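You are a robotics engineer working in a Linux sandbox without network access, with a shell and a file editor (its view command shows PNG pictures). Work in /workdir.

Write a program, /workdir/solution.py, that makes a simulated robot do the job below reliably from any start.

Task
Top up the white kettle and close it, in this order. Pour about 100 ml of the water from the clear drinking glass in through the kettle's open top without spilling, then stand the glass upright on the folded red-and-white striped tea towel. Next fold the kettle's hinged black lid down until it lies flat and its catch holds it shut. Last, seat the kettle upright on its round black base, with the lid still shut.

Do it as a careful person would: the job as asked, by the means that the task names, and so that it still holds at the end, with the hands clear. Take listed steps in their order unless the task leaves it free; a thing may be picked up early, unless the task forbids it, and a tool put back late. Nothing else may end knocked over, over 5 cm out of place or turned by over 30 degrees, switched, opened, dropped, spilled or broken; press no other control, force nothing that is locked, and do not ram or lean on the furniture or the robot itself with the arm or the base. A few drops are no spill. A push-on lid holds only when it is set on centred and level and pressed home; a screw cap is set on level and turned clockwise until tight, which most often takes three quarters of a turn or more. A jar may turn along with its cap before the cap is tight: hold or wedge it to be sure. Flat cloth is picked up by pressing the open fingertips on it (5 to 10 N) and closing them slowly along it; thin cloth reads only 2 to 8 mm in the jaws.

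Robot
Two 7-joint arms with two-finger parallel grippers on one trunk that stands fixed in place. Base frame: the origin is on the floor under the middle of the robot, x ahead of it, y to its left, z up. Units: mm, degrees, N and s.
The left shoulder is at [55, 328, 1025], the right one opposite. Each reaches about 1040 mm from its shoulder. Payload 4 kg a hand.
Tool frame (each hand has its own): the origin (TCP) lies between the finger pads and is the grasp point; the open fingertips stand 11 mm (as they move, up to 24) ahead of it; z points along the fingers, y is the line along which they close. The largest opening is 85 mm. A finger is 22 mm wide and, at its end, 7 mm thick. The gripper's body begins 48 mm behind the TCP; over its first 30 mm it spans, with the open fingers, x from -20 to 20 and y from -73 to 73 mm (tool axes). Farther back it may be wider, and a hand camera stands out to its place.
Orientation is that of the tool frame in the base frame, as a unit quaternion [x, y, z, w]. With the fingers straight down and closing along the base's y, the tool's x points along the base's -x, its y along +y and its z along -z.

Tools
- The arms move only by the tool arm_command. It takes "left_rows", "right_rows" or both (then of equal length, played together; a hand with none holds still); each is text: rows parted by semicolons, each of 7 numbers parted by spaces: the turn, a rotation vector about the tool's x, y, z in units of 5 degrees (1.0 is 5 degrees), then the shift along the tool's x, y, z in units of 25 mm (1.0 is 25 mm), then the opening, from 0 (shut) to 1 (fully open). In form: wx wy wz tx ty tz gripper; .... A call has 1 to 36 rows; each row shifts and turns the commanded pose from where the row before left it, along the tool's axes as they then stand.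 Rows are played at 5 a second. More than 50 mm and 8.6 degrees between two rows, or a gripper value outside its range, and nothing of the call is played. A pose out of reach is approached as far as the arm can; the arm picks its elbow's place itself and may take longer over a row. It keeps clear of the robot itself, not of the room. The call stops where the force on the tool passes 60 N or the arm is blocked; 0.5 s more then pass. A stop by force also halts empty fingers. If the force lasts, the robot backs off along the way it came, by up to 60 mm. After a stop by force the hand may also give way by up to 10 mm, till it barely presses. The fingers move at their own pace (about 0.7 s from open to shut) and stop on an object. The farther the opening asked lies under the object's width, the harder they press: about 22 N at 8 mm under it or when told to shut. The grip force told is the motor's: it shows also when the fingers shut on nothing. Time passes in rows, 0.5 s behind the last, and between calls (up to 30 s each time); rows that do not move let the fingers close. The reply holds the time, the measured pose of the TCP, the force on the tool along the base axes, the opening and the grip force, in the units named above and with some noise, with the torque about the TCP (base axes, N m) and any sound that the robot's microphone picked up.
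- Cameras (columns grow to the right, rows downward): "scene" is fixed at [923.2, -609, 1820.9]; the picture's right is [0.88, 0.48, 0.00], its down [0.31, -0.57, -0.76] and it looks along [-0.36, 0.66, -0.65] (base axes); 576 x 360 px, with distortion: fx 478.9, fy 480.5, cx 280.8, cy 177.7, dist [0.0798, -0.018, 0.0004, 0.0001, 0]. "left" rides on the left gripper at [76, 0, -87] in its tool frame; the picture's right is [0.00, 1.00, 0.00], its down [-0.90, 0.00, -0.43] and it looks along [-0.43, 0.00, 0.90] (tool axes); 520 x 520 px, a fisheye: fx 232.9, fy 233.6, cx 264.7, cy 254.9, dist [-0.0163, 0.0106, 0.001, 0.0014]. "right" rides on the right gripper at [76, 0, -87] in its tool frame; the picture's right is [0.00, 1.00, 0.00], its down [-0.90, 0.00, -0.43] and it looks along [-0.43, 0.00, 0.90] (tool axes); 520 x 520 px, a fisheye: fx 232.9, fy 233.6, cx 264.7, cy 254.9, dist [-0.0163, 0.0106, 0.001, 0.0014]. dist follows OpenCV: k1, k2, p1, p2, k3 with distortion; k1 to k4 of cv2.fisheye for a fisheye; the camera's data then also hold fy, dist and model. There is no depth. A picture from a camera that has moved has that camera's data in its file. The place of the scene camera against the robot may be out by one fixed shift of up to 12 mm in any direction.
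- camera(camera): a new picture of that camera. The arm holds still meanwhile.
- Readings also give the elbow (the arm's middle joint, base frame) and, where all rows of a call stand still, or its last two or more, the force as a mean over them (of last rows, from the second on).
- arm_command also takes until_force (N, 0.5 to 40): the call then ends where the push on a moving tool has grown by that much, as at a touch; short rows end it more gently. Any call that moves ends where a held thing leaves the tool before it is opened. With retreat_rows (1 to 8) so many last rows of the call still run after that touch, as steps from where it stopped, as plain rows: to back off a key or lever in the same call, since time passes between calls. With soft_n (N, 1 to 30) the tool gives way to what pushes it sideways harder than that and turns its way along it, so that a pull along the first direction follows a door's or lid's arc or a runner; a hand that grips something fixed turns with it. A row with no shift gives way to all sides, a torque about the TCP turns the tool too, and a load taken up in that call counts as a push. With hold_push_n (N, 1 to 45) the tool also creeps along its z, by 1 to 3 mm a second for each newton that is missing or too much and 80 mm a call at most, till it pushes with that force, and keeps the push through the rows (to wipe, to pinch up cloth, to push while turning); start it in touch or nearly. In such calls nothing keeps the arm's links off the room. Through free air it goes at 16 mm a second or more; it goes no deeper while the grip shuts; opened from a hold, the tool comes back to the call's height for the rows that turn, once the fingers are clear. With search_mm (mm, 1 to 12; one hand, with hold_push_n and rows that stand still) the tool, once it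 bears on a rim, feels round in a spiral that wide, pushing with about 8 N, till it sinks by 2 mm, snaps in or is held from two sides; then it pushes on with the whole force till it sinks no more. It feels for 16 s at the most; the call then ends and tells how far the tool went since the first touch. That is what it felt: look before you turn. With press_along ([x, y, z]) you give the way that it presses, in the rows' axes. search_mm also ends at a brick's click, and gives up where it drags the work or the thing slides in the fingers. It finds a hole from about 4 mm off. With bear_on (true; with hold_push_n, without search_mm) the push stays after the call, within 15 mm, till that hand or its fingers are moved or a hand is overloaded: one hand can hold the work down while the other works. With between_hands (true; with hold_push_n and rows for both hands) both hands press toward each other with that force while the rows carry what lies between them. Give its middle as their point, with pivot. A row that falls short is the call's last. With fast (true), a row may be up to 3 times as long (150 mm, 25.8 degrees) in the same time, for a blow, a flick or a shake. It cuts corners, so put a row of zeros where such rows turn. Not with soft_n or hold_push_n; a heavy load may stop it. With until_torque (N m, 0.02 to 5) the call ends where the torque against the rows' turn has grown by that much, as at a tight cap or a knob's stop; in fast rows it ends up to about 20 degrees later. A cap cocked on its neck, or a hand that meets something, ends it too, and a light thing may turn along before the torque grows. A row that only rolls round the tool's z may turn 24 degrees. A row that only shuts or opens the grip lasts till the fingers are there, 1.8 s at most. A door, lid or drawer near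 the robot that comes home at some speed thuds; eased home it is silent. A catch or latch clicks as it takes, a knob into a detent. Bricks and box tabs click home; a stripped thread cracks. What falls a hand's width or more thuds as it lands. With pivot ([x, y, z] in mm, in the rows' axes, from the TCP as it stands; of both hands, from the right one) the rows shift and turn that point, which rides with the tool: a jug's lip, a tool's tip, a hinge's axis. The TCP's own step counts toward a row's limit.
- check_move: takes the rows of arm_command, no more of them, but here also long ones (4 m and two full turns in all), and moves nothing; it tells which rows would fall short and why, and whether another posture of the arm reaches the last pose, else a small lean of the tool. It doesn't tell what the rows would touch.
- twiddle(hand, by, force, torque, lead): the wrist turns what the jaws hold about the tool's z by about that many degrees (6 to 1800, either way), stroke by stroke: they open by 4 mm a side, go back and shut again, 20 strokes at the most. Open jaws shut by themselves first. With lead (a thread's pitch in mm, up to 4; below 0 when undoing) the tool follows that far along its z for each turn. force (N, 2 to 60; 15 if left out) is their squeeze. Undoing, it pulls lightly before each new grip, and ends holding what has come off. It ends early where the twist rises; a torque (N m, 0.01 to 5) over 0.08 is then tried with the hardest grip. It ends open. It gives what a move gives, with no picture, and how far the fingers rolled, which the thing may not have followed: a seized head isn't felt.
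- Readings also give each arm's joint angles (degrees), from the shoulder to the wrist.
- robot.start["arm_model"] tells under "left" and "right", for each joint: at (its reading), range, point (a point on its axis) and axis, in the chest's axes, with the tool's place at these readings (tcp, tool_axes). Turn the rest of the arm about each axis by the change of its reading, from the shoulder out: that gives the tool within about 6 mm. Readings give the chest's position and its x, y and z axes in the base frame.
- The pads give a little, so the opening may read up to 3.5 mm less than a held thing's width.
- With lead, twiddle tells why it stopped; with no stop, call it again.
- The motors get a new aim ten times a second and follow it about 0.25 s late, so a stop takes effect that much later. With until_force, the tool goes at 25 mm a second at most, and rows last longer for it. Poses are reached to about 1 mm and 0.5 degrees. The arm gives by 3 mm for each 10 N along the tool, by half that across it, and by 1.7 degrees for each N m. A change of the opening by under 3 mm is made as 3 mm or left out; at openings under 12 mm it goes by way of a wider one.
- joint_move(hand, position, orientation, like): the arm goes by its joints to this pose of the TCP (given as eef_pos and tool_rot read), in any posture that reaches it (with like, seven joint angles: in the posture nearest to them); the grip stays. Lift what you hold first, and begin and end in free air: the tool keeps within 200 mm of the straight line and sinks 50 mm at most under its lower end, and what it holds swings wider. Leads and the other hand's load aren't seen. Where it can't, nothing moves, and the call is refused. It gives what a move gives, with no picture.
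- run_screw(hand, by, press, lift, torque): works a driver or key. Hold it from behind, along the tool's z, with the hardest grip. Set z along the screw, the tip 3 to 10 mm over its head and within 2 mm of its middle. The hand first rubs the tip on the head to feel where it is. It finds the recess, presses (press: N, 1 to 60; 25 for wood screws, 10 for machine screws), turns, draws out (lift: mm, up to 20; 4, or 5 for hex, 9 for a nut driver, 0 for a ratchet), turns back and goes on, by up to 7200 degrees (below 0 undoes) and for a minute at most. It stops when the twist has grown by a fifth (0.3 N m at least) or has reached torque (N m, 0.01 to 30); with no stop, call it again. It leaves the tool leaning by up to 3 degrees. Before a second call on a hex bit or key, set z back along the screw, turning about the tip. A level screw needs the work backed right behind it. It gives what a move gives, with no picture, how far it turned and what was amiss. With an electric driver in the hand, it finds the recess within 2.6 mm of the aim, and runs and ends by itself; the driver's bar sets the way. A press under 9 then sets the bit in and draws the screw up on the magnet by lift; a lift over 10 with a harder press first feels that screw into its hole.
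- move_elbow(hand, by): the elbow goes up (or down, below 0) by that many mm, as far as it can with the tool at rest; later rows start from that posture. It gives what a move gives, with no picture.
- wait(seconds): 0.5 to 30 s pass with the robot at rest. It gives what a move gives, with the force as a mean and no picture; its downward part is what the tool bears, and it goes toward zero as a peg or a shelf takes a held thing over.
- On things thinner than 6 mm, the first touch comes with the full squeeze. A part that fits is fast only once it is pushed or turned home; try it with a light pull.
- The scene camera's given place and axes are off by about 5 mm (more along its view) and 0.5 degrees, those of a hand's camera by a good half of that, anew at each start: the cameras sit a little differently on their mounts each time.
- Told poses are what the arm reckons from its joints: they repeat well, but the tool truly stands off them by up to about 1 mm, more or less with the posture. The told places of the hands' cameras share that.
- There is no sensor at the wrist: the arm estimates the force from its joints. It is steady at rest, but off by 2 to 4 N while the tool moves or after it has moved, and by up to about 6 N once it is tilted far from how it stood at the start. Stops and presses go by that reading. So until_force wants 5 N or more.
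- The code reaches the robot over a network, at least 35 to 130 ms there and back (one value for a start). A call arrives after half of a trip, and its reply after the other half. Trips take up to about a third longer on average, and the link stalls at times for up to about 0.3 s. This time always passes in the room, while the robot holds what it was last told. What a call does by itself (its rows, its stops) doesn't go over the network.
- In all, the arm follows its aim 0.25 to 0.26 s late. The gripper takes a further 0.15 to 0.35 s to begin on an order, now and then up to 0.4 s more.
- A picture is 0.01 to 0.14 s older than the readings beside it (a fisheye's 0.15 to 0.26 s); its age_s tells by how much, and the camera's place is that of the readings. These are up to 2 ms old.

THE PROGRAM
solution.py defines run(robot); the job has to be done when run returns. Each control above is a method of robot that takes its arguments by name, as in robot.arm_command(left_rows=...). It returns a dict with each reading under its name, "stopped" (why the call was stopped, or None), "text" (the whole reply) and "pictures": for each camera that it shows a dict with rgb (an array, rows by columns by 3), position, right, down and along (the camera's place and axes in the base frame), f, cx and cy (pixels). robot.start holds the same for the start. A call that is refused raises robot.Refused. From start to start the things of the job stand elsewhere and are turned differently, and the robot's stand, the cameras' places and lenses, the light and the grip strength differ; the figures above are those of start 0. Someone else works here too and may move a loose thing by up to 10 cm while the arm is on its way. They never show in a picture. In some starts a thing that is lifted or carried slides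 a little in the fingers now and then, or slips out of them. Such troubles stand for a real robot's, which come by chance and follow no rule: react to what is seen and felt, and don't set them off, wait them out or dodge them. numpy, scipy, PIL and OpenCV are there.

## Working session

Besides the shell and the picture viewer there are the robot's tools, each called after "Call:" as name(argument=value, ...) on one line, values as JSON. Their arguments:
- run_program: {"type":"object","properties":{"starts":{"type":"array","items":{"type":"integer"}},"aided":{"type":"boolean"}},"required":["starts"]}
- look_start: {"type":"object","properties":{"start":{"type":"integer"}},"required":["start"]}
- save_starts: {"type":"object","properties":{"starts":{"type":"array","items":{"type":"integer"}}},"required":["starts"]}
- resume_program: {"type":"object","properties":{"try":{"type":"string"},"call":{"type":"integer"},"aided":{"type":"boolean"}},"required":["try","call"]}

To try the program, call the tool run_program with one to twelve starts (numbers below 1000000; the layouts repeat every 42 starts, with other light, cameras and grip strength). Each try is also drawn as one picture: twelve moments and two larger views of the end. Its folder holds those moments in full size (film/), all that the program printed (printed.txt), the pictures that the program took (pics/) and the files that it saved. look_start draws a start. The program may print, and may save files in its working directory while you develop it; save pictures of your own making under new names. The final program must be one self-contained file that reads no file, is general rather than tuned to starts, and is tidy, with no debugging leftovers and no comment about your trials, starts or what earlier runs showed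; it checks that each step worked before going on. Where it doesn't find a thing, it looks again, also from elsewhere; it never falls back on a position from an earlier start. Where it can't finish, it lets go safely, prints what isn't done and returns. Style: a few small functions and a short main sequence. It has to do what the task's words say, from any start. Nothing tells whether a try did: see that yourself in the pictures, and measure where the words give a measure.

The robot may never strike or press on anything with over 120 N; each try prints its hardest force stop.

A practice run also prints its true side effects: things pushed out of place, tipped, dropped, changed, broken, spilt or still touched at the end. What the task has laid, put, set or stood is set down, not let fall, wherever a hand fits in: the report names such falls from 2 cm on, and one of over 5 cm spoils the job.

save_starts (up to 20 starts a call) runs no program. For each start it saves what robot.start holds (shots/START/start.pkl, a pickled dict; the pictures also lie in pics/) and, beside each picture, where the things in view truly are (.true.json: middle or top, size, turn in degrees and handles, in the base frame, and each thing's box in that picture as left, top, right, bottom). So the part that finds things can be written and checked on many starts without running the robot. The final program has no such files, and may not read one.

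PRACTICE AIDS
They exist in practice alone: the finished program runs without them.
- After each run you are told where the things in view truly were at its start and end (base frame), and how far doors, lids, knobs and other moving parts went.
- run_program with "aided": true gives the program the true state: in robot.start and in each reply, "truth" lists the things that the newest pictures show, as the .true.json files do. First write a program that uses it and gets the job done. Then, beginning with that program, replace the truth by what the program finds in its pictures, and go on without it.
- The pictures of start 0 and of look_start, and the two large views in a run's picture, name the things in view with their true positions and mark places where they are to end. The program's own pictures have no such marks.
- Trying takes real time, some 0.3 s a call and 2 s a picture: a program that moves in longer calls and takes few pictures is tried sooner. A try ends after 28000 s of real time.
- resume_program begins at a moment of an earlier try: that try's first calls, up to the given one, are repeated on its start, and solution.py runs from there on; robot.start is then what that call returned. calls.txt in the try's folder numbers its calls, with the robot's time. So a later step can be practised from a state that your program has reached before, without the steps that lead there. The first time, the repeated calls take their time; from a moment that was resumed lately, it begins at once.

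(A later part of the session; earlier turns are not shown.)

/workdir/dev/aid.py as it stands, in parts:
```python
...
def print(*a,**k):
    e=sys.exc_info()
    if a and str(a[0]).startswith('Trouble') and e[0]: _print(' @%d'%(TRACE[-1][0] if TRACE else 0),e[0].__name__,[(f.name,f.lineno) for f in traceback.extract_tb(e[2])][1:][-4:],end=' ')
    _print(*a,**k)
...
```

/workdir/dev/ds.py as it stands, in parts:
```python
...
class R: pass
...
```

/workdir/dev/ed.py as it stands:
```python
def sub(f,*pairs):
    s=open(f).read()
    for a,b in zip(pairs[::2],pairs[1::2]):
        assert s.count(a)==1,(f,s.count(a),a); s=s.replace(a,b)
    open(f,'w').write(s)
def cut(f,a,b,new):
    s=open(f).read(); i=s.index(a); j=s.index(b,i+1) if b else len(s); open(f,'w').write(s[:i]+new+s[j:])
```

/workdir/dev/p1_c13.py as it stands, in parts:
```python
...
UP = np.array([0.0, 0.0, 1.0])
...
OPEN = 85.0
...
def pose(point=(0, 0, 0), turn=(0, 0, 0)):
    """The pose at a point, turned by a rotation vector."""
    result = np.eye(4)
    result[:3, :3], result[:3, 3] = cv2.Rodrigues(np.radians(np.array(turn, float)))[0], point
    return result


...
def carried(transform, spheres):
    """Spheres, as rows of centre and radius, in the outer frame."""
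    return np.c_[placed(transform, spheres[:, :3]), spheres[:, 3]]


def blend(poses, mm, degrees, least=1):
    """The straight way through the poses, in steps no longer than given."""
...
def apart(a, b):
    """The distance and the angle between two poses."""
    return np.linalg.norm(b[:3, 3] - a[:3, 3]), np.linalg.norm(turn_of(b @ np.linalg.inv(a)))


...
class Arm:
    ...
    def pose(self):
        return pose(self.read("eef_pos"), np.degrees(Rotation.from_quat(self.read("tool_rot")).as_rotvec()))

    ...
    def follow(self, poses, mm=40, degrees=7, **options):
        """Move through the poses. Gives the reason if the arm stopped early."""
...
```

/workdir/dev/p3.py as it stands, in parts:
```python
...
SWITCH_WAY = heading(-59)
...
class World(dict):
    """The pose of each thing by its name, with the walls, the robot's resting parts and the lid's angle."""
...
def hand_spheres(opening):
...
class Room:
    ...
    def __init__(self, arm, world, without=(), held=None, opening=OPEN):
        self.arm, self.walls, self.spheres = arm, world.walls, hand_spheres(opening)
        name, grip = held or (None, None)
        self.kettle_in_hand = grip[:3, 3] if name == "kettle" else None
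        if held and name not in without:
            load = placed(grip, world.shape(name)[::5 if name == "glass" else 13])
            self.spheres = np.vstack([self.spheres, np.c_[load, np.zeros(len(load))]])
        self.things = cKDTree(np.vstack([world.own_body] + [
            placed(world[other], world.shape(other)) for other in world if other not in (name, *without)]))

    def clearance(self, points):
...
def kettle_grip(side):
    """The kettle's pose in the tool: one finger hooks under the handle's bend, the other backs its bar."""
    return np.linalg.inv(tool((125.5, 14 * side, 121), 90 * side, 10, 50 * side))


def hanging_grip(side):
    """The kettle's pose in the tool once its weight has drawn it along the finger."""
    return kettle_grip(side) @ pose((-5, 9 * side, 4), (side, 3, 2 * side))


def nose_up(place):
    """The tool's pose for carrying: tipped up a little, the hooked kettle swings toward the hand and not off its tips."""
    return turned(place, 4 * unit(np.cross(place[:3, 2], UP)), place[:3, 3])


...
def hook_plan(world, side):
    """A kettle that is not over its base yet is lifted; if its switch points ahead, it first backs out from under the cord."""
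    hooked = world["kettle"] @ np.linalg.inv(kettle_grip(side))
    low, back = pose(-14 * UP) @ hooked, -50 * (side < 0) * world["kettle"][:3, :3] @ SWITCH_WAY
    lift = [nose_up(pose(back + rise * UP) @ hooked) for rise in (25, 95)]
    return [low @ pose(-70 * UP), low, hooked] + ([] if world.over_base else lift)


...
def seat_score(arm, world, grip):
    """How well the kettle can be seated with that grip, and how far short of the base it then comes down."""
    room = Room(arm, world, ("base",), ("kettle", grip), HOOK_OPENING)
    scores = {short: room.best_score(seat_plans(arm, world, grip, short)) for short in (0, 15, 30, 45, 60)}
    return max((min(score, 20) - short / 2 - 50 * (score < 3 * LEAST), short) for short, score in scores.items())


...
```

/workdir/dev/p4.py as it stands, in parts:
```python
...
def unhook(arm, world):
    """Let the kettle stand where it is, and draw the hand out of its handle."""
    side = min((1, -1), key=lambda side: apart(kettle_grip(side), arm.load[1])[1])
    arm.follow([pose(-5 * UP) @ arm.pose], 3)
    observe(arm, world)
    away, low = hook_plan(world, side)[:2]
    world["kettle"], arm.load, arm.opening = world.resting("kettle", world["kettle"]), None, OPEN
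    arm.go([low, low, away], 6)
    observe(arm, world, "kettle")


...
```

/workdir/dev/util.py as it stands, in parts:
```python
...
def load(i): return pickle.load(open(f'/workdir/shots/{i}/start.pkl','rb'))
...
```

```bash
cd /workdir/dev; cat > j9.py <<'E'
from ds import *
rows=pickle.load(open('j7.pkl','rb')); out={}
for n,k,side,m,poses,walls,own,hand,grip,start in rows[::-1]:
    if k in out: continue
    r=R(); r.start=start; a=Arm(r,hand); w=World(walls,own); w.update(poses); w.lid_angle=0
    out[k]=np.array([[*seat_score(a,w,kettle_grip(s)),*seat_score(a,w,hanging_grip(s))] for s in (1,-1)])
pickle.dump(out,open(sys.argv[1],'wb'))
E
python j9.py j9a.pkl; python - <<'E'
from ed import *
sub('p3.py',
"""            self.spheres = np.vstack([self.spheres, np.c_[load, np.zeros(len(load))]])
""","""            self.spheres = np.vstack([self.spheres, np.c_[load, np.zeros(len(load))]])
        if name == "kettle" and name not in without:
            self.spheres = np.vstack([self.spheres, *(carried(step, hand_spheres(OPEN)) for step in blend(way_out(grip), 36, 9))])
""",
'''def nose_up(place):''','''def way_out(grip):
    """The tool's poses, from one that holds the kettle by that grip, on its way down and back out of the handle."""
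    side = min((1, -1), key=lambda side: apart(kettle_grip(side), grip)[1])
    low = grip @ pose(-14 * UP) @ np.linalg.inv(kettle_grip(side))
    return np.array([low, low @ pose(-70 * UP)])


def nose_up(place):''',
"""    low, back = pose(-14 * UP) @ hooked, -50 * (side < 0) * world["kettle"][:3, :3] @ SWITCH_WAY
""","""    back = -50 * (side < 0) * world["kettle"][:3, :3] @ SWITCH_WAY
""",
"    return [low @ pose(-70 * UP), low, hooked] + ([] if world.over_base else lift)",
"    return [*hooked @ way_out(kettle_grip(side))[::-1], hooked] + ([] if world.over_base else lift)")
sub('p4.py',
"""    side = min((1, -1), key=lambda side: apart(kettle_grip(side), arm.load[1])[1])
    arm.follow([pose(-5""","""    arm.follow([pose(-5""",
"    away, low = hook_plan(world, side)[:2]\n","    low, away = arm.pose @ way_out(arm.load[1])\n")
E
python j9.py j9b.pkl; python - <<'E'
import pickle,numpy as np
np.set_printoptions(precision=0,suppress=True,linewidth=200)
a,b=(pickle.load(open(f,'rb')) for f in('j9a.pkl','j9b.pkl'))
for k in sorted(a):
    if np.abs(a[k]-b[k]).max()>2: print(k,a[k].ravel(),b[k].ravel())
E
```

```text
1 [ 3. 30.  5. 30. 12. 15. 18.  0.] [ 3. 30.  5. 30. 12. 15. 12. 15.]
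11 [20.  0. 20.  0. 16.  0. 16.  0.] [20.  0. 20.  0. 16.  0.  8. 15.]
18 [12. 15. 12. 15. 17.  0. 20.  0.] [ 12.  15.  12.  15. -51.   0. -50.   0.]
21 [-2. 45. -2. 45. 10. 15. 12. 15.] [ -2.  45.  -2.  45. -51.  15. -49.  15.]
23 [20.  0. 20.  0. 19.  0. 20.  0.] [ 20.   0.  20.   0. -50.   0. -45.  15.]
24 [  5.  30.   5.  30. -44.   0. -42.   0.] [  5.  30.   5.  30. -49.   0. -46.   0.]
27 [ 3. 30.  5. 30. 12. 15. 18.  0.] [ 3. 30.  5. 30. 12. 15. 12. 15.]
31 [ 12.  15.  15.   0. -62.   0. -60.   0.] [ 12.  15.  15.   0. -62.   0. -63.   0.]
37 [ 20.   0.  20.   0.  -6.  45. -41.   0.] [ 20.   0.  20.   0. -43.   0. -44.   0.]
38 [20.  0. 20.  0. 20.  0. 20.  0.] [ 20.   0.  20.   0.  17.   0. -36.   0.]
39 [12. 15. 16.  0. 16.  0. 19.  0.] [ 12.  15.  16.   0. -53.   0. -55.   0.]
40 [20.  0. 20.  0. 16.  0. 19.  0.] [ 20.   0.  20.   0. -38.   0. -42.   0.]
```

```bash
cd /workdir/dev; ls; cat mk.sh mka.sh; wc -l p1.py p2a.py p2b.py p3.py p2c.py p2d.py p4.py
```

```text
a1.py
a10.py
a11.py
a12.py
a13.py
a14.py
a2.py
a3.py
a4.py
a5.py
a6.py
a7.py
a8.py
a9.py
aid.py
b1.py
b10.py
b2.py
b3.py
b4.py
b5.py
b6.py
b7.py
b8.py
b9.py
base.py
bf.pkl
bs.pkl
c1.py
c10.py
c11.py
c12.py
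c13.py
c14.py
c2.py
c3.py
c3b.py
c4.py
c5.py
c6.py
c7.py
c8.py
c9.py
c9s.py
carry.pkl
dbg.py
dbg2.py
dbg3.py
dbg4.py
devw.py
ds.py
e1.py
e10.py
e2.py
e3.py
e4.py
e5.py
e6.py
e7.py
e8.py
e9.py
ed.py
fail5.pkl
fin.pkl
fin.py
final_068.py
g1.py
h1.py
h10.py
h11.py
h12.py
h13.py
h14.py
h15.py
h15_0.pkl
h15_1.pkl
h15b.py
h16.py
h16b.py
h17.py
h1_0.txt
h1_1.txt
h2.py
h3.py
h4.py
h5.py
h6.py
h7.py
h8.py
h8_0.pkl
h8_1.pkl
h9.py
hang.py
hang2.py
i1.py
i2.py
i3.py
i4.py
i5.py
i6.py
i7.py
j1.py
j2.pkl
j2.py
j3.py
j4.py
j5.py
j6.py
j7.pkl
j7.py
j8.py
j9.py
j9a.pkl
j9b.pkl
k0.pkl
k1.pkl
k1.py
k2.py
k3.py
k4.py
kin.py
kr.pkl
ld.py
lk.py
loc0.pkl
loc1.pkl
m0.png
m1.png
m2.png
m3.png
m4.png
mk.sh
mk1.py
mka.sh
mo.py
mont.py
mv.pkl
mv.py
mv2.py
mv3.py
mv4.py
o1.txt
o2.txt
ov.py
p1.py
p1_c10.py
p1_c11.py
p1_c12.py
p1_c13.py
p1_old.py
p2a.py
p2a_c13.py
p2a_old.py
p2b.py
p2b_c13.py
p2b_old.py
p2c.py
p2c_c10.py
p2c_c11.py
p2c_c12.py
p2c_c13.py
p2c_region.py
p2d.py
p2d_c11.py
p2d_c12.py
p2d_c13.py
p3.py
p3_c10.py
p3_c12.py
p3_c13.py
p3_old.py
p4.py
p4_c10.py
p4_c11.py
p4_c12.py
p4_c13.py
p4_c5.py
p4_old.py
pv.py
q.py
r1.png
r1.py
r2.py
r3.py
s1.py
s2.py
s3.py
show.py
sim.py
simall.sh
sl.py
slides.py
t1.py
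t10.py
t11.py
t12.py
t13.py
t2.py
t3.py
t4.py
t5.py
t6.py
t7.py
t8.py
t9.py
tab.py
tab2.py
tau2.py
tau3.py
tow.pkl
tr.py
trk
u1.py
u2.py
u3.py
util.py
v.png
v1.py
v2.png
v2.py
w1.py
w2.py
w3.py
w4.py
w5.py
wh.py
x1.py
x10.py
x11.py
x12.py
x13.py
x14.py
x2.py
x3.py
x4.py
x5.py
x6.py
x7.py
x8.py
x9.py
xr.py
z1.py
z2.py
z3.py
z4.py
z5.py
z6.py
z7.py
z8.py
cd /workdir/dev; cat p1.py p2a.py p2b.py p3.py p2c.py p2d.py p4.py > ../solution.py; python -m py_compile ../solution.py; rm -rf ../__pycache__
cd /workdir/dev; cat p1.py p2a.py p2b.py p3.py p2c.py p2d.py p4.py devw.py aid.py "$@" > ../solution.py; python -m py_compile ../solution.py
  315 p1.py
   71 p2a.py
   75 p2b.py
  414 p3.py
  178 p2c.py
  159 p2d.py
  416 p4.py
 1628 total
```

```bash
cd /workdir/dev; cat p3.py
```

```text
# ---------------------------------------------------------------- the things

GLASS_TOP, GLASS_RADIUS = 92.0, 39.0
KETTLE_TOP, MOUTH_RADIUS = 196.0, 61.0
HINGE, LID_OPEN = np.array([63.0, 0.0, 199.0]), 82.0
HANDLE = line([(66, 0, 178), (108, 0, 178), (126, 0, 158), (126, 0, 55), (108, 0, 35), (78, 0, 35)])
TOWEL_TOP, BASE_FLOOR, BASE_TOP, BASE_RADIUS = 17.0, 17.0, 23.0, 89.5
STAR = 11 * np.vstack([np.eye(3), -np.eye(3)])


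def lid_frame(angle):
    """The lid's frame in the kettle's; it lies along -x from the hinge."""
    return pose(HINGE, (0, angle, 0))


def lid_shape(angle):
    lid = lathe((61, 0), (20, 12), (12, 28)) - [61, 0, 0]
    return placed(lid_frame(angle), lid[lid[:, 0] > -110])


MAST, COLUMN = line([(-30, 0, 900), (-30, 0, 1600)], 25), lathe((80, -150), (80, 60), step=30)
SWITCH_WAY = heading(-59)
SWITCH = line([78 * SWITCH_WAY, 115 * SWITCH_WAY]) + 20 * UP
SHAPES = {"kettle": np.vstack([lathe((78, 0), (78, 20), (MOUTH_RADIUS, KETTLE_TOP)),
                               line([(-64, 0, 165), (-81, 0, KETTLE_TOP)]),
                               (np.vstack([HANDLE, SWITCH])[:, None] + STAR).reshape(-1, 3)]),
          "glass": lathe((34, 0), (GLASS_RADIUS + 1, GLASS_TOP)),
          "towel": grid(np.arange(-80, 81, 16), np.arange(-80, 81, 16), [TOWEL_TOP]).reshape(-1, 3),
          "base": lathe((BASE_RADIUS, 0), (BASE_RADIUS, BASE_TOP)),
          "bottle": lathe((31, 0), (31, 130), (18, 165), (18, 188)),
          "tin": lathe((37, 0), (37, 82))}


class World(dict):
    """The pose of each thing by its name, with the walls, the robot's resting parts and the lid's angle."""

    def __init__(self, walls, own_body, tiles=None):
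        self.walls, self.own_body, self.tiles = walls, own_body, tiles
        self.lid_angle, self.found, self.done_with = LID_OPEN, {}, ()
        self.fill, self.to_keep, self.allowance = 0, None, 9.5

    def shape(self, name):
        return np.vstack([SHAPES[name], lid_shape(self.lid_angle)]) if name == "kettle" else SHAPES[name]

    @property
    def off_centre(self):
        return np.hypot(*(self["kettle"] - self["base"])[:2, 3])

    @property
    def over_base(self):
        return self.off_centre < 100

    @property
    def misfit(self):
        """How badly the kettle sits: a tilted one is not centred by the dish, so each degree counts as a mm."""
        return self.off_centre + tilt_of(self["kettle"])

    @property
    def seated(self):
        return self.misfit < self.allowance

    def resting(self, name, place):
        """The pose of a thing that stands under the place; the kettle may stand in its base or on the rim."""
        off_centre = self.but(kettle=place).off_centre if name == "kettle" else np.inf
        return pose(np.interp(off_centre, [10, 30, 90, 165], [BASE_FLOOR, BASE_TOP, BASE_TOP, 0]) * UP) @ standing(place)

    def but(self, **poses):
        """A copy in which the named things stand elsewhere."""
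        other = copy.copy(self)
        other.update(poses)
        return other


# ---------------------------------------------------------------- planning

ENOUGH, LEAST = 25.0, 5.0
SHOULDER_TORQUE = 35.3
LEANS = np.array([0, 20, -20, 40, -40, 60, -60, 80, -80])


def hand_spheres(opening):
    half = opening / 2
    paired = np.array([(0, half + 4, 8, 10), (0, half + 5, -12, 11), (0, half + 10, -35, 15),
                       (0, 30 + 0.55 * half, -62, 21), (0, 14, -105, 36), (50, 22, -162, 28)])
    single = [(0, 0, -70, 22), (76, 0, -97, 26), (0, 0, -140, 40), (0, 0, -180, 40), (0, 0, -220, 40),
              (0, 0, -260, 42), (0, 0, -HAND, 55)]
    return np.vstack([paired, paired * [1, -1, 1, 1], single])


class Room:
    """Tells by how many mm a way keeps clear of the things, the walls and the ends of the arm's reach and strength."""

    def __init__(self, arm, world, without=(), held=None, opening=OPEN):
        self.arm, self.walls, self.spheres = arm, world.walls, hand_spheres(opening)
        name, grip = held or (None, None)
        self.kettle_in_hand = grip[:3, 3] if name == "kettle" else None
        if held and name not in without:
            load = placed(grip, world.shape(name)[::5 if name == "glass" else 13])
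            self.spheres = np.vstack([self.spheres, np.c_[load, np.zeros(len(load))]])
        if name == "kettle" and name not in without:
            self.spheres = np.vstack([self.spheres, *(carried(step, hand_spheres(OPEN)) for step in blend(way_out(grip), 36, 9))])
        self.things = cKDTree(np.vstack([world.own_body] + [
            placed(world[other], world.shape(other)) for other in world if other not in (name, *without)]))

    def clearance(self, points):
        walls = np.min(self.walls[1] - points @ self.walls[0].T, -1, initial=np.inf)
        return np.min([self.things.query(points, distance_upper_bound=110)[0], walls], 0)

    def strength(self, poses, elbows):
        """The torque that the second joint has to spare with the kettle, as a margin; low down a sag does little harm."""
        if self.kettle_in_hand is None:
            return np.inf
        foot = placed(poses, self.kettle_in_hand[None])
        arms = [(point - self.arm.shoulder)[..., :2] for point in (elbows, wrist_of(poses)[:, None], poses[:, None, :3, 3], foot)]
        moment = sum(weight * arm for weight, arm in zip((19.5, 19.4, 10.4, 15.0), arms)) / 1000
        spare = SHOULDER_TORQUE - np.sum(moment * unit(arms[0]), -1)
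        return np.where(foot[..., 2] > WORKTOP + LOW, LEAST + 20 * spare, ENOUGH + 1.5 * spare)

    def margins(self, poses, leans, by_rows=False):
        """The margin at each pose for each lean. In rows the elbow drifts with the wrist, most if that is straight."""
        wrists = wrist_of(poses)[:, None]
        span = np.linalg.norm(wrists - self.arm.shoulder, axis=-1)
        reach = np.minimum(UPPER_ARM + FOREARM - span, span - 250) + 0 * leans
        if reach.min() < -10:
            return reach
        elbows = self.arm.elbow_for(wrists, leans[..., None])
        bend = np.degrees(np.arccos(np.sum(unit(wrists - elbows) * poses[:, None, :3, 2], -1).clip(-1, 1)))
        limb = np.concatenate([np.linspace(wrists, elbows, 5)[1:], [elbows + by_rows * (wrists - wrists[0])]])
        limb = np.minimum(self.clearance(limb), limb[..., 2] - WORKTOP) - np.reshape([45, 45, 50, 65, 65], (-1, 1, 1))
        centres = placed(poses, self.spheres[:, :3])
        hand = np.minimum(self.clearance(centres), centres[..., 2] - WORKTOP + 15) - self.spheres[:, 3]
        wrist = np.minimum(2 * (115 - bend), 8 + bend if by_rows else np.inf)
        return np.min(np.broadcast_arrays(reach, wrist, limb.min(0), hand.min(1, keepdims=True),
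                                          self.strength(poses, elbows)), 0)

    def scores(self, plan):
        """The plan's least margin for each lean of the elbow."""
        return self.margins(blend(plan, 25, 12), LEANS, by_rows=True).min(0)

    def best_score(self, plans):
        best = -np.inf
        for plan in plans.values():
            if best < ENOUGH:
                best = max(best, self.scores(plan).max())
        return min(best, ENOUGH)

    def detours(self, start, goal):
        """States above and around the ends and the middle of a way."""
        middle = blend([start[0], goal[0]], np.inf, np.inf, 2)[1]
        for place, lean, up in itertools.product((start[0], middle, goal[0]), {start[1], goal[1]}, (0, 80, 170, 270)):
            ahead, out = (heading(bearing(way)) for way in (place[:3, 2], place[:3, 3] - self.arm.shoulder))
            for shift in (0 * out, -110 * ahead, -200 * out, 130 * out):
                yield pose(shift + up * UP) @ place, lean
        for place, swing, up in itertools.product((start, goal), (-40, 40), (0, 170)):
            yield pose(up * UP) @ place[0], place[1] + swing

    def leg(self, start, end):
        """The close poses from one (pose, lean) state to another, with their leans and margins."""
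        poses = blend([start[0], end[0]], 25, 5, abs(end[1] - start[1]) / 5)
        leans = np.linspace(start[1], end[1], len(poses))[:, None]
        return poses, leans, self.margins(poses, leans)

    def route(self, start, joints, plan, lean):
        """The shortest and clearest legs to a plan's start, after which the joints can follow it; None if there are none."""
        arm, goal = self.arm, (plan[0], lean)
        least = min(LEAST, *(self.leg(end, end)[2].min() - 3 for end in (start, goal)))
        states = [start, goal] + [via for via in self.detours(start, goal) if self.leg(via, via)[2].min() > LEAST]
        places = np.array([np.r_[place[:3, 3], wrist_of(place), 3 * lean] for place, lean in states])
        lengths = np.linalg.norm(places[:, None] - places, axis=2) + 60 * (1 - np.eye(len(states)))
        queue, reached, best = [], {}, (np.inf, None)

        def branch(here, cost, joints, legs):
            for there in set(range(1, len(states))) - {here}:
                estimate = cost + lengths[here, there] + lengths[there, 1]
                heapq.heappush(queue, (estimate, len(queue), id(legs), cost, here, there, joints, legs))

        branch(0, 0, joints, [])
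        for _ in range(600):
            if not queue or queue[0][0] > 0.8 * best[0]:
                break
            *_, cost, here, there, joints, legs = heapq.heappop(queue)
            poses, leans, margins = self.leg(states[here], states[there])
            postures = arm.postures(poses, leans, joints)
            cost += lengths[here, there] * (1 + np.mean(np.maximum(2 * ENOUGH - margins, 0) ** 2) / 400)
            node = (there, *np.sign(postures[-1, [1, 5]]))
            if margins.min() > least and arm.allows(postures) and cost < reached.get(node, np.inf):
                reached[node], legs = cost, legs + [(poses[1:], postures[1:])]
                branch(there, cost, postures[-1], legs)
                if there == 1 and cost < best[0] and self.suits(plan, lean, postures[-1]):
                    best = cost, legs
        return best[1]

    def suits(self, plan, lean, joints):
        """Whether the joints can follow the plan. An open, level hand needs its wrist bent upward, to turn its load later."""
        picking = self.arm.opening == OPEN and plan[0][2, 2] > -0.52 and len(plan) > 1
        return not (picking and joints[5] > 0) and self.arm.allows(self.arm.postures(blend(plan, 25, 5), lean, joints))


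def ranked(room, plans, start):
    """The keys and leans of the plans that are clear and suit the joints; the clearest and nearest come first."""
    choices, tried = [], []
    for key, plan in plans.items():
        mm, degrees = apart(start, plan[0])
        for lean, score in zip(LEANS, room.scores(plan)):
            if score > LEAST:
                effort = mm / 150 + degrees / 30 + abs(lean) / 40
                choices.append((min(score, ENOUGH) * (1 - effort / 40) + min(score, 1.5 * ENOUGH) / 10, key, lean))
    for _, key, lean in sorted(choices, key=lambda choice: -choice[0]):
        joints = room.arm.postures(plans[key][0][None], lean, np.zeros(7))[0]
        flipped = joints - [0, 0, 0, 0, np.copysign(180, joints[4]), 2 * joints[5], np.copysign(180, joints[6])]
        if tried.count(key) < 2 and (room.suits(plans[key], lean, joints) or room.suits(plans[key], lean, flipped)):
            tried.append(key)
            yield key, lean


YAWS = range(-180, 180, 10)
CAMERA = np.array([76.0, 0.0, -87.0])
PINCH_OPENING, HOOK_OPENING = 38.0, 60.0
GLASS_GRIPS = {15: (55, 6), 30: (32, 5)}


def glass_grip(pitch):
    """The glass's pose in the tool; a steeper hand takes it nearer to its rim."""
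    under_rim, short = GLASS_GRIPS[pitch]
    return np.linalg.inv(tool((-short, 0, GLASS_TOP - under_rim), 0, pitch))


def kettle_grip(side):
    """The kettle's pose in the tool: one finger hooks under the handle's bend, the other backs its bar."""
    return np.linalg.inv(tool((125.5, 14 * side, 121), 90 * side, 10, 50 * side))


def hanging_grip(side):
    """The kettle's pose in the tool once its weight has drawn it along the finger."""
    return kettle_grip(side) @ pose((-5, 9 * side, 4), (side, 3, 2 * side))


def way_out(grip):
    """The tool's poses, from one that holds the kettle by that grip, on its way down and back out of the handle."""
    side = min((1, -1), key=lambda side: apart(kettle_grip(side), grip)[1])
    low = grip @ pose(-14 * UP) @ np.linalg.inv(kettle_grip(side))
    return np.array([low, low @ pose(-70 * UP)])


def nose_up(place):
    """The tool's pose for carrying: tipped up a little, the hooked kettle swings toward the hand and not off its tips."""
    return turned(place, 4 * unit(np.cross(place[:3, 2], UP)), place[:3, 3])


def view_plans(world, point, load=None):
    """Poses that look at the point past the kettle; a load stays upright."""
    if load:
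        views = [pose(point + 150 * UP - 230 * heading(yaw), yaw * UP) @ np.linalg.inv(load[1]) for yaw in YAWS]
    else:
        views = [tool(point + rise * UP - back * heading(yaw), yaw, pitch)
                 for yaw in YAWS for pitch, back, rise in ((30, 230, 160), (35, 150, 130), (60, 60, 170))]
    spheres = blockers(world, "glass")
    spheres = spheres * (np.linalg.norm((spheres[:, :3] - point)[:, :2], axis=1).min(initial=np.inf) > 40)
    return {key: [view] for key, view in enumerate(views) if not hidden(placed(view, CAMERA[None]), point, spheres)}


def take_plans(world, grip):
    plans = {}
    for yaw in YAWS:
        grasp = pose(world["glass"][:3, 3], yaw * UP) @ np.linalg.inv(grip)
        plans[yaw] = [pose(-80 * heading(yaw) + 10 * UP) @ grasp, grasp, pose(50 * UP) @ grasp]
    return plans


def pouring(world, grip, yaw, side, tilt):
    """The tool's pose with the glass tilted sideways and its lip just past the mouth's middle."""
    toward = heading(yaw + 90 * side)
    height = KETTLE_TOP + np.interp(tilt, [0, 35, 60], [125, 98, 72])
    lip = world["kettle"][:3, 3] + 10 * toward + height * UP
    upright = pose(lip - GLASS_RADIUS * toward - GLASS_TOP * UP, yaw * UP)
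    return turned(upright, tilt * np.cross(UP, toward), lip) @ np.linalg.inv(grip)


def pour_plans(world, grip):
    plans = {}
    for yaw, side in itertools.product(YAWS, (1, -1)):
        tilts = [pouring(world, grip, yaw, side, tilt) for tilt in (0, 25, 50, 77)]
        plans[yaw, side] = [pose(-110 * heading(yaw) + 10 * UP) @ tilts[0], *tilts]
    return plans


def stand_plans(world, grip):
    plans = {}
    for yaw in YAWS:
        down = pose(world["towel"][:3, 3] + TOWEL_TOP * UP, yaw * UP) @ np.linalg.inv(grip)
        back = -heading(yaw)
        plans[yaw] = [pose(80 * back + 90 * UP) @ down, pose(20 * UP) @ down, down, pose(75 * back + 20 * UP) @ down]
    return plans


def pinch_plans(world, goal):
    """Pinch the kettle's handle or rim, where the hand clears the lid, and slide the kettle to the goal."""
    kettle, hand, lid = world["kettle"], hand_spheres(PINCH_OPENING), cKDTree(lid_shape(world.lid_angle))
    pinches = [tool((120, 0, 165), 180, pitch) for pitch in (20, 40)]
    pinches += [tool((105, 0, 176), yaw, pitch) for yaw, pitch in ((180, 70), (0, 70), (0, 50))]
    for spot, side, pitch in itertools.product((-135, -115, -95, -75, 75, 95, 115, 135), (90, -90), (45, 60, 80)):
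        pinches.append(tool(54 * heading(spot) + 5 * heading(spot + side) + (KETTLE_TOP - 12) * UP, spot + side, pitch))
    ways = [(pose(60 * UP) @ pinch, pinch) for pinch in pinches]
    if apart(kettle, goal)[0] < 20:
        bars = [tool((126, 0, 100), yaw, pitch) for pitch in (10, 30) for yaw in range(80, 281, 25)]
        ways += [(bar @ pose(-60 * UP), bar @ pose(5 * UP)) for bar in bars]
    plans = {}
    for key, (ready, pinch) in enumerate(ways):
        if np.min(lid.query(placed(blend([ready, pinch], 10, 90), hand[:, :3]))[0] - hand[:, 3]) > 8:
            plans[key] = [kettle @ ready, *blend([kettle, goal], 25, 10) @ pinch, goal @ ready]
    return plans


def lid_plans(world):
    """From the side, the shut fingertips follow the back of the lid down, beside its knob."""
    plans = {}
    for side, yaw, pitch in itertools.product((1, -1), (70, 90, 110, 135, 160), (25, 35, 50)):
        def pushing(angle, gap):
            tip = lid_frame(angle) @ [-86, -28 * side, gap, 1]
            return world["kettle"] @ tool(tip[:3], yaw * side, pitch) @ pose(-18 * UP)

        ready = pushing(LID_OPEN, 42)
        arc = [pushing(angle, 18) for angle in np.linspace(LID_OPEN, 12, 7)]
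        plans[side, yaw, pitch] = [ready @ pose(-90 * UP), ready, *arc, pushing(0, 18), pushing(0, 78)]
    return plans


def draw_plans(world, pull):
    """The shut fingertips press on the base's dish and draw it along."""
    plans = {}
    for yaw, pitch in itertools.product(YAWS, (35, 50)):
        press = tool(world["base"][:3, 3] + pull + BASE_FLOOR * UP, yaw, pitch) @ pose((11, 0, -21))
        plans[yaw, pitch] = [pose(shift) @ press for shift in (60 * UP, -7 * UP, pull - 7 * UP, pull + 60 * UP)]
    return plans


def hook_plan(world, side):
    """A kettle that is not over its base yet is lifted; if its switch points ahead, it first backs out from under the cord."""
    hooked = world["kettle"] @ np.linalg.inv(kettle_grip(side))
    back = -50 * (side < 0) * world["kettle"][:3, :3] @ SWITCH_WAY
    lift = [nose_up(pose(back + rise * UP) @ hooked) for rise in (25, 95)]
    return [*hooked @ way_out(kettle_grip(side))[::-1], hooked] + ([] if world.over_base else lift)


def seating(world, grip, yaw):
    """The pose of the tool, pointing along yaw, with the kettle in the base's dish."""
    hand = np.linalg.inv(grip)
    return pose(world["base"][:3, 3] + BASE_FLOOR * UP, (yaw - bearing(hand[:3, 2])) * UP) @ hand


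def seat_plans(arm, world, grip, short):
    """Come down short of a base that is too far off for the arm's strength, and go on just over its rim."""
    inward = short * heading(bearing(arm.shoulder - world["base"][:3, 3]))
    shifts = [pose(shift) for shift in (inward + 85 * UP, inward + 14 * UP, 14 * UP, 0 * UP)]
    ways = {yaw: shifts @ seating(world, grip, yaw) for yaw in range(-180, 180, 5)}
    return {yaw: [nose_up(way[0]), *way[1:]] for yaw, way in ways.items()}


def from_afar(plans):
    """The plans that lead somewhere, begun 100 mm farther back."""
    return {key: [pose(100 * unit((plan[0] - plan[1])[:3, 3])) @ plan[0], *plan] for key, plan in plans.items() if plan[1:]}


def seat_score(arm, world, grip):
    """How well the kettle can be seated with that grip, and how far short of the base it then comes down."""
    room = Room(arm, world, ("base",), ("kettle", grip), HOOK_OPENING)
    scores = {short: room.best_score(seat_plans(arm, world, grip, short)) for short in (0, 15, 30, 45, 60)}
    return max((min(score, 20) - short / 2 - 50 * (score < 3 * LEAST), short) for short, score in scores.items())


def hook_score(arm, world, side):
    return Room(arm, world, ("kettle",), ("kettle", kettle_grip(side))).best_score({side: hook_plan(world, side)})


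def lid_score(arm, world):
    return Room(arm, world, ("kettle",), opening=0).best_score(lid_plans(world)) if world.lid_angle else ENOUGH


def pour_score(arm, world, pitch):
    grip = glass_grip(pitch)
    return Room(arm, world, (), ("glass", grip), 76).best_score(pour_plans(world, grip))


def glass_score(arm, world, pitch):
    """How well the glass can be taken and stood with the hand at that pitch."""
    room, grip = Room(arm, world, ("glass", "towel")), glass_grip(pitch)
    return min(room.best_score(take_plans(world, grip)), room.best_score(stand_plans(world, grip)))


def can_slide(arm, world, stages):
    """Whether the kettle keeps clear of the other things on its way, and can be pinched for each stroke."""
    room = Room(arm, world, ("kettle",), opening=PINCH_OPENING)
    clear = room.clearance(placed(blend(stages, 15, 8), SHAPES["kettle"])).min(1)
    return clear.min() > min(clear[0] - 2, 10) and all(
        room.best_score(pinch_plans(world.but(kettle=start), end)) > 2 * LEAST for start, end in zip(stages, stages[1:]))


def next_stroke(arm, world, score):
    """The first stroke toward the place where the kettle scores best, for the least turning and drawing nearer."""
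    kettle = world["kettle"]
    best, stroke, inward = score(world), None, (arm.shoulder - kettle[:3, 3]) * [1, 1, 0]
    pulls = [pull for pull in (0, 60, 120, 180) if not pull or np.linalg.norm(inward) - pull > 600]
    for cost, turn, pull in sorted((4 + abs(turn) / 25 + pull / 30, turn, pull)
                                   for turn in range(-165, 166, 15) for pull in pulls if turn or pull):
        drawn, spun = pose(pull * unit(inward)) @ kettle, kettle @ pose(turn=turn * UP)
        goal = drawn @ pose(turn=turn * UP)
        if ENOUGH - cost > best and (value := score(world.but(kettle=goal)) - cost) > best:
            ways = ([kettle, drawn, goal], [kettle, spun, goal]) if turn and pull else ([kettle, goal],)
            for degrees, way in itertools.product((61, 31), ways):
                if can_slide(arm, world, stages := blend(way, 75, degrees)):
                    best, stroke = value, np.linalg.inv(kettle) @ stages[1]
                    break
    return stroke
```

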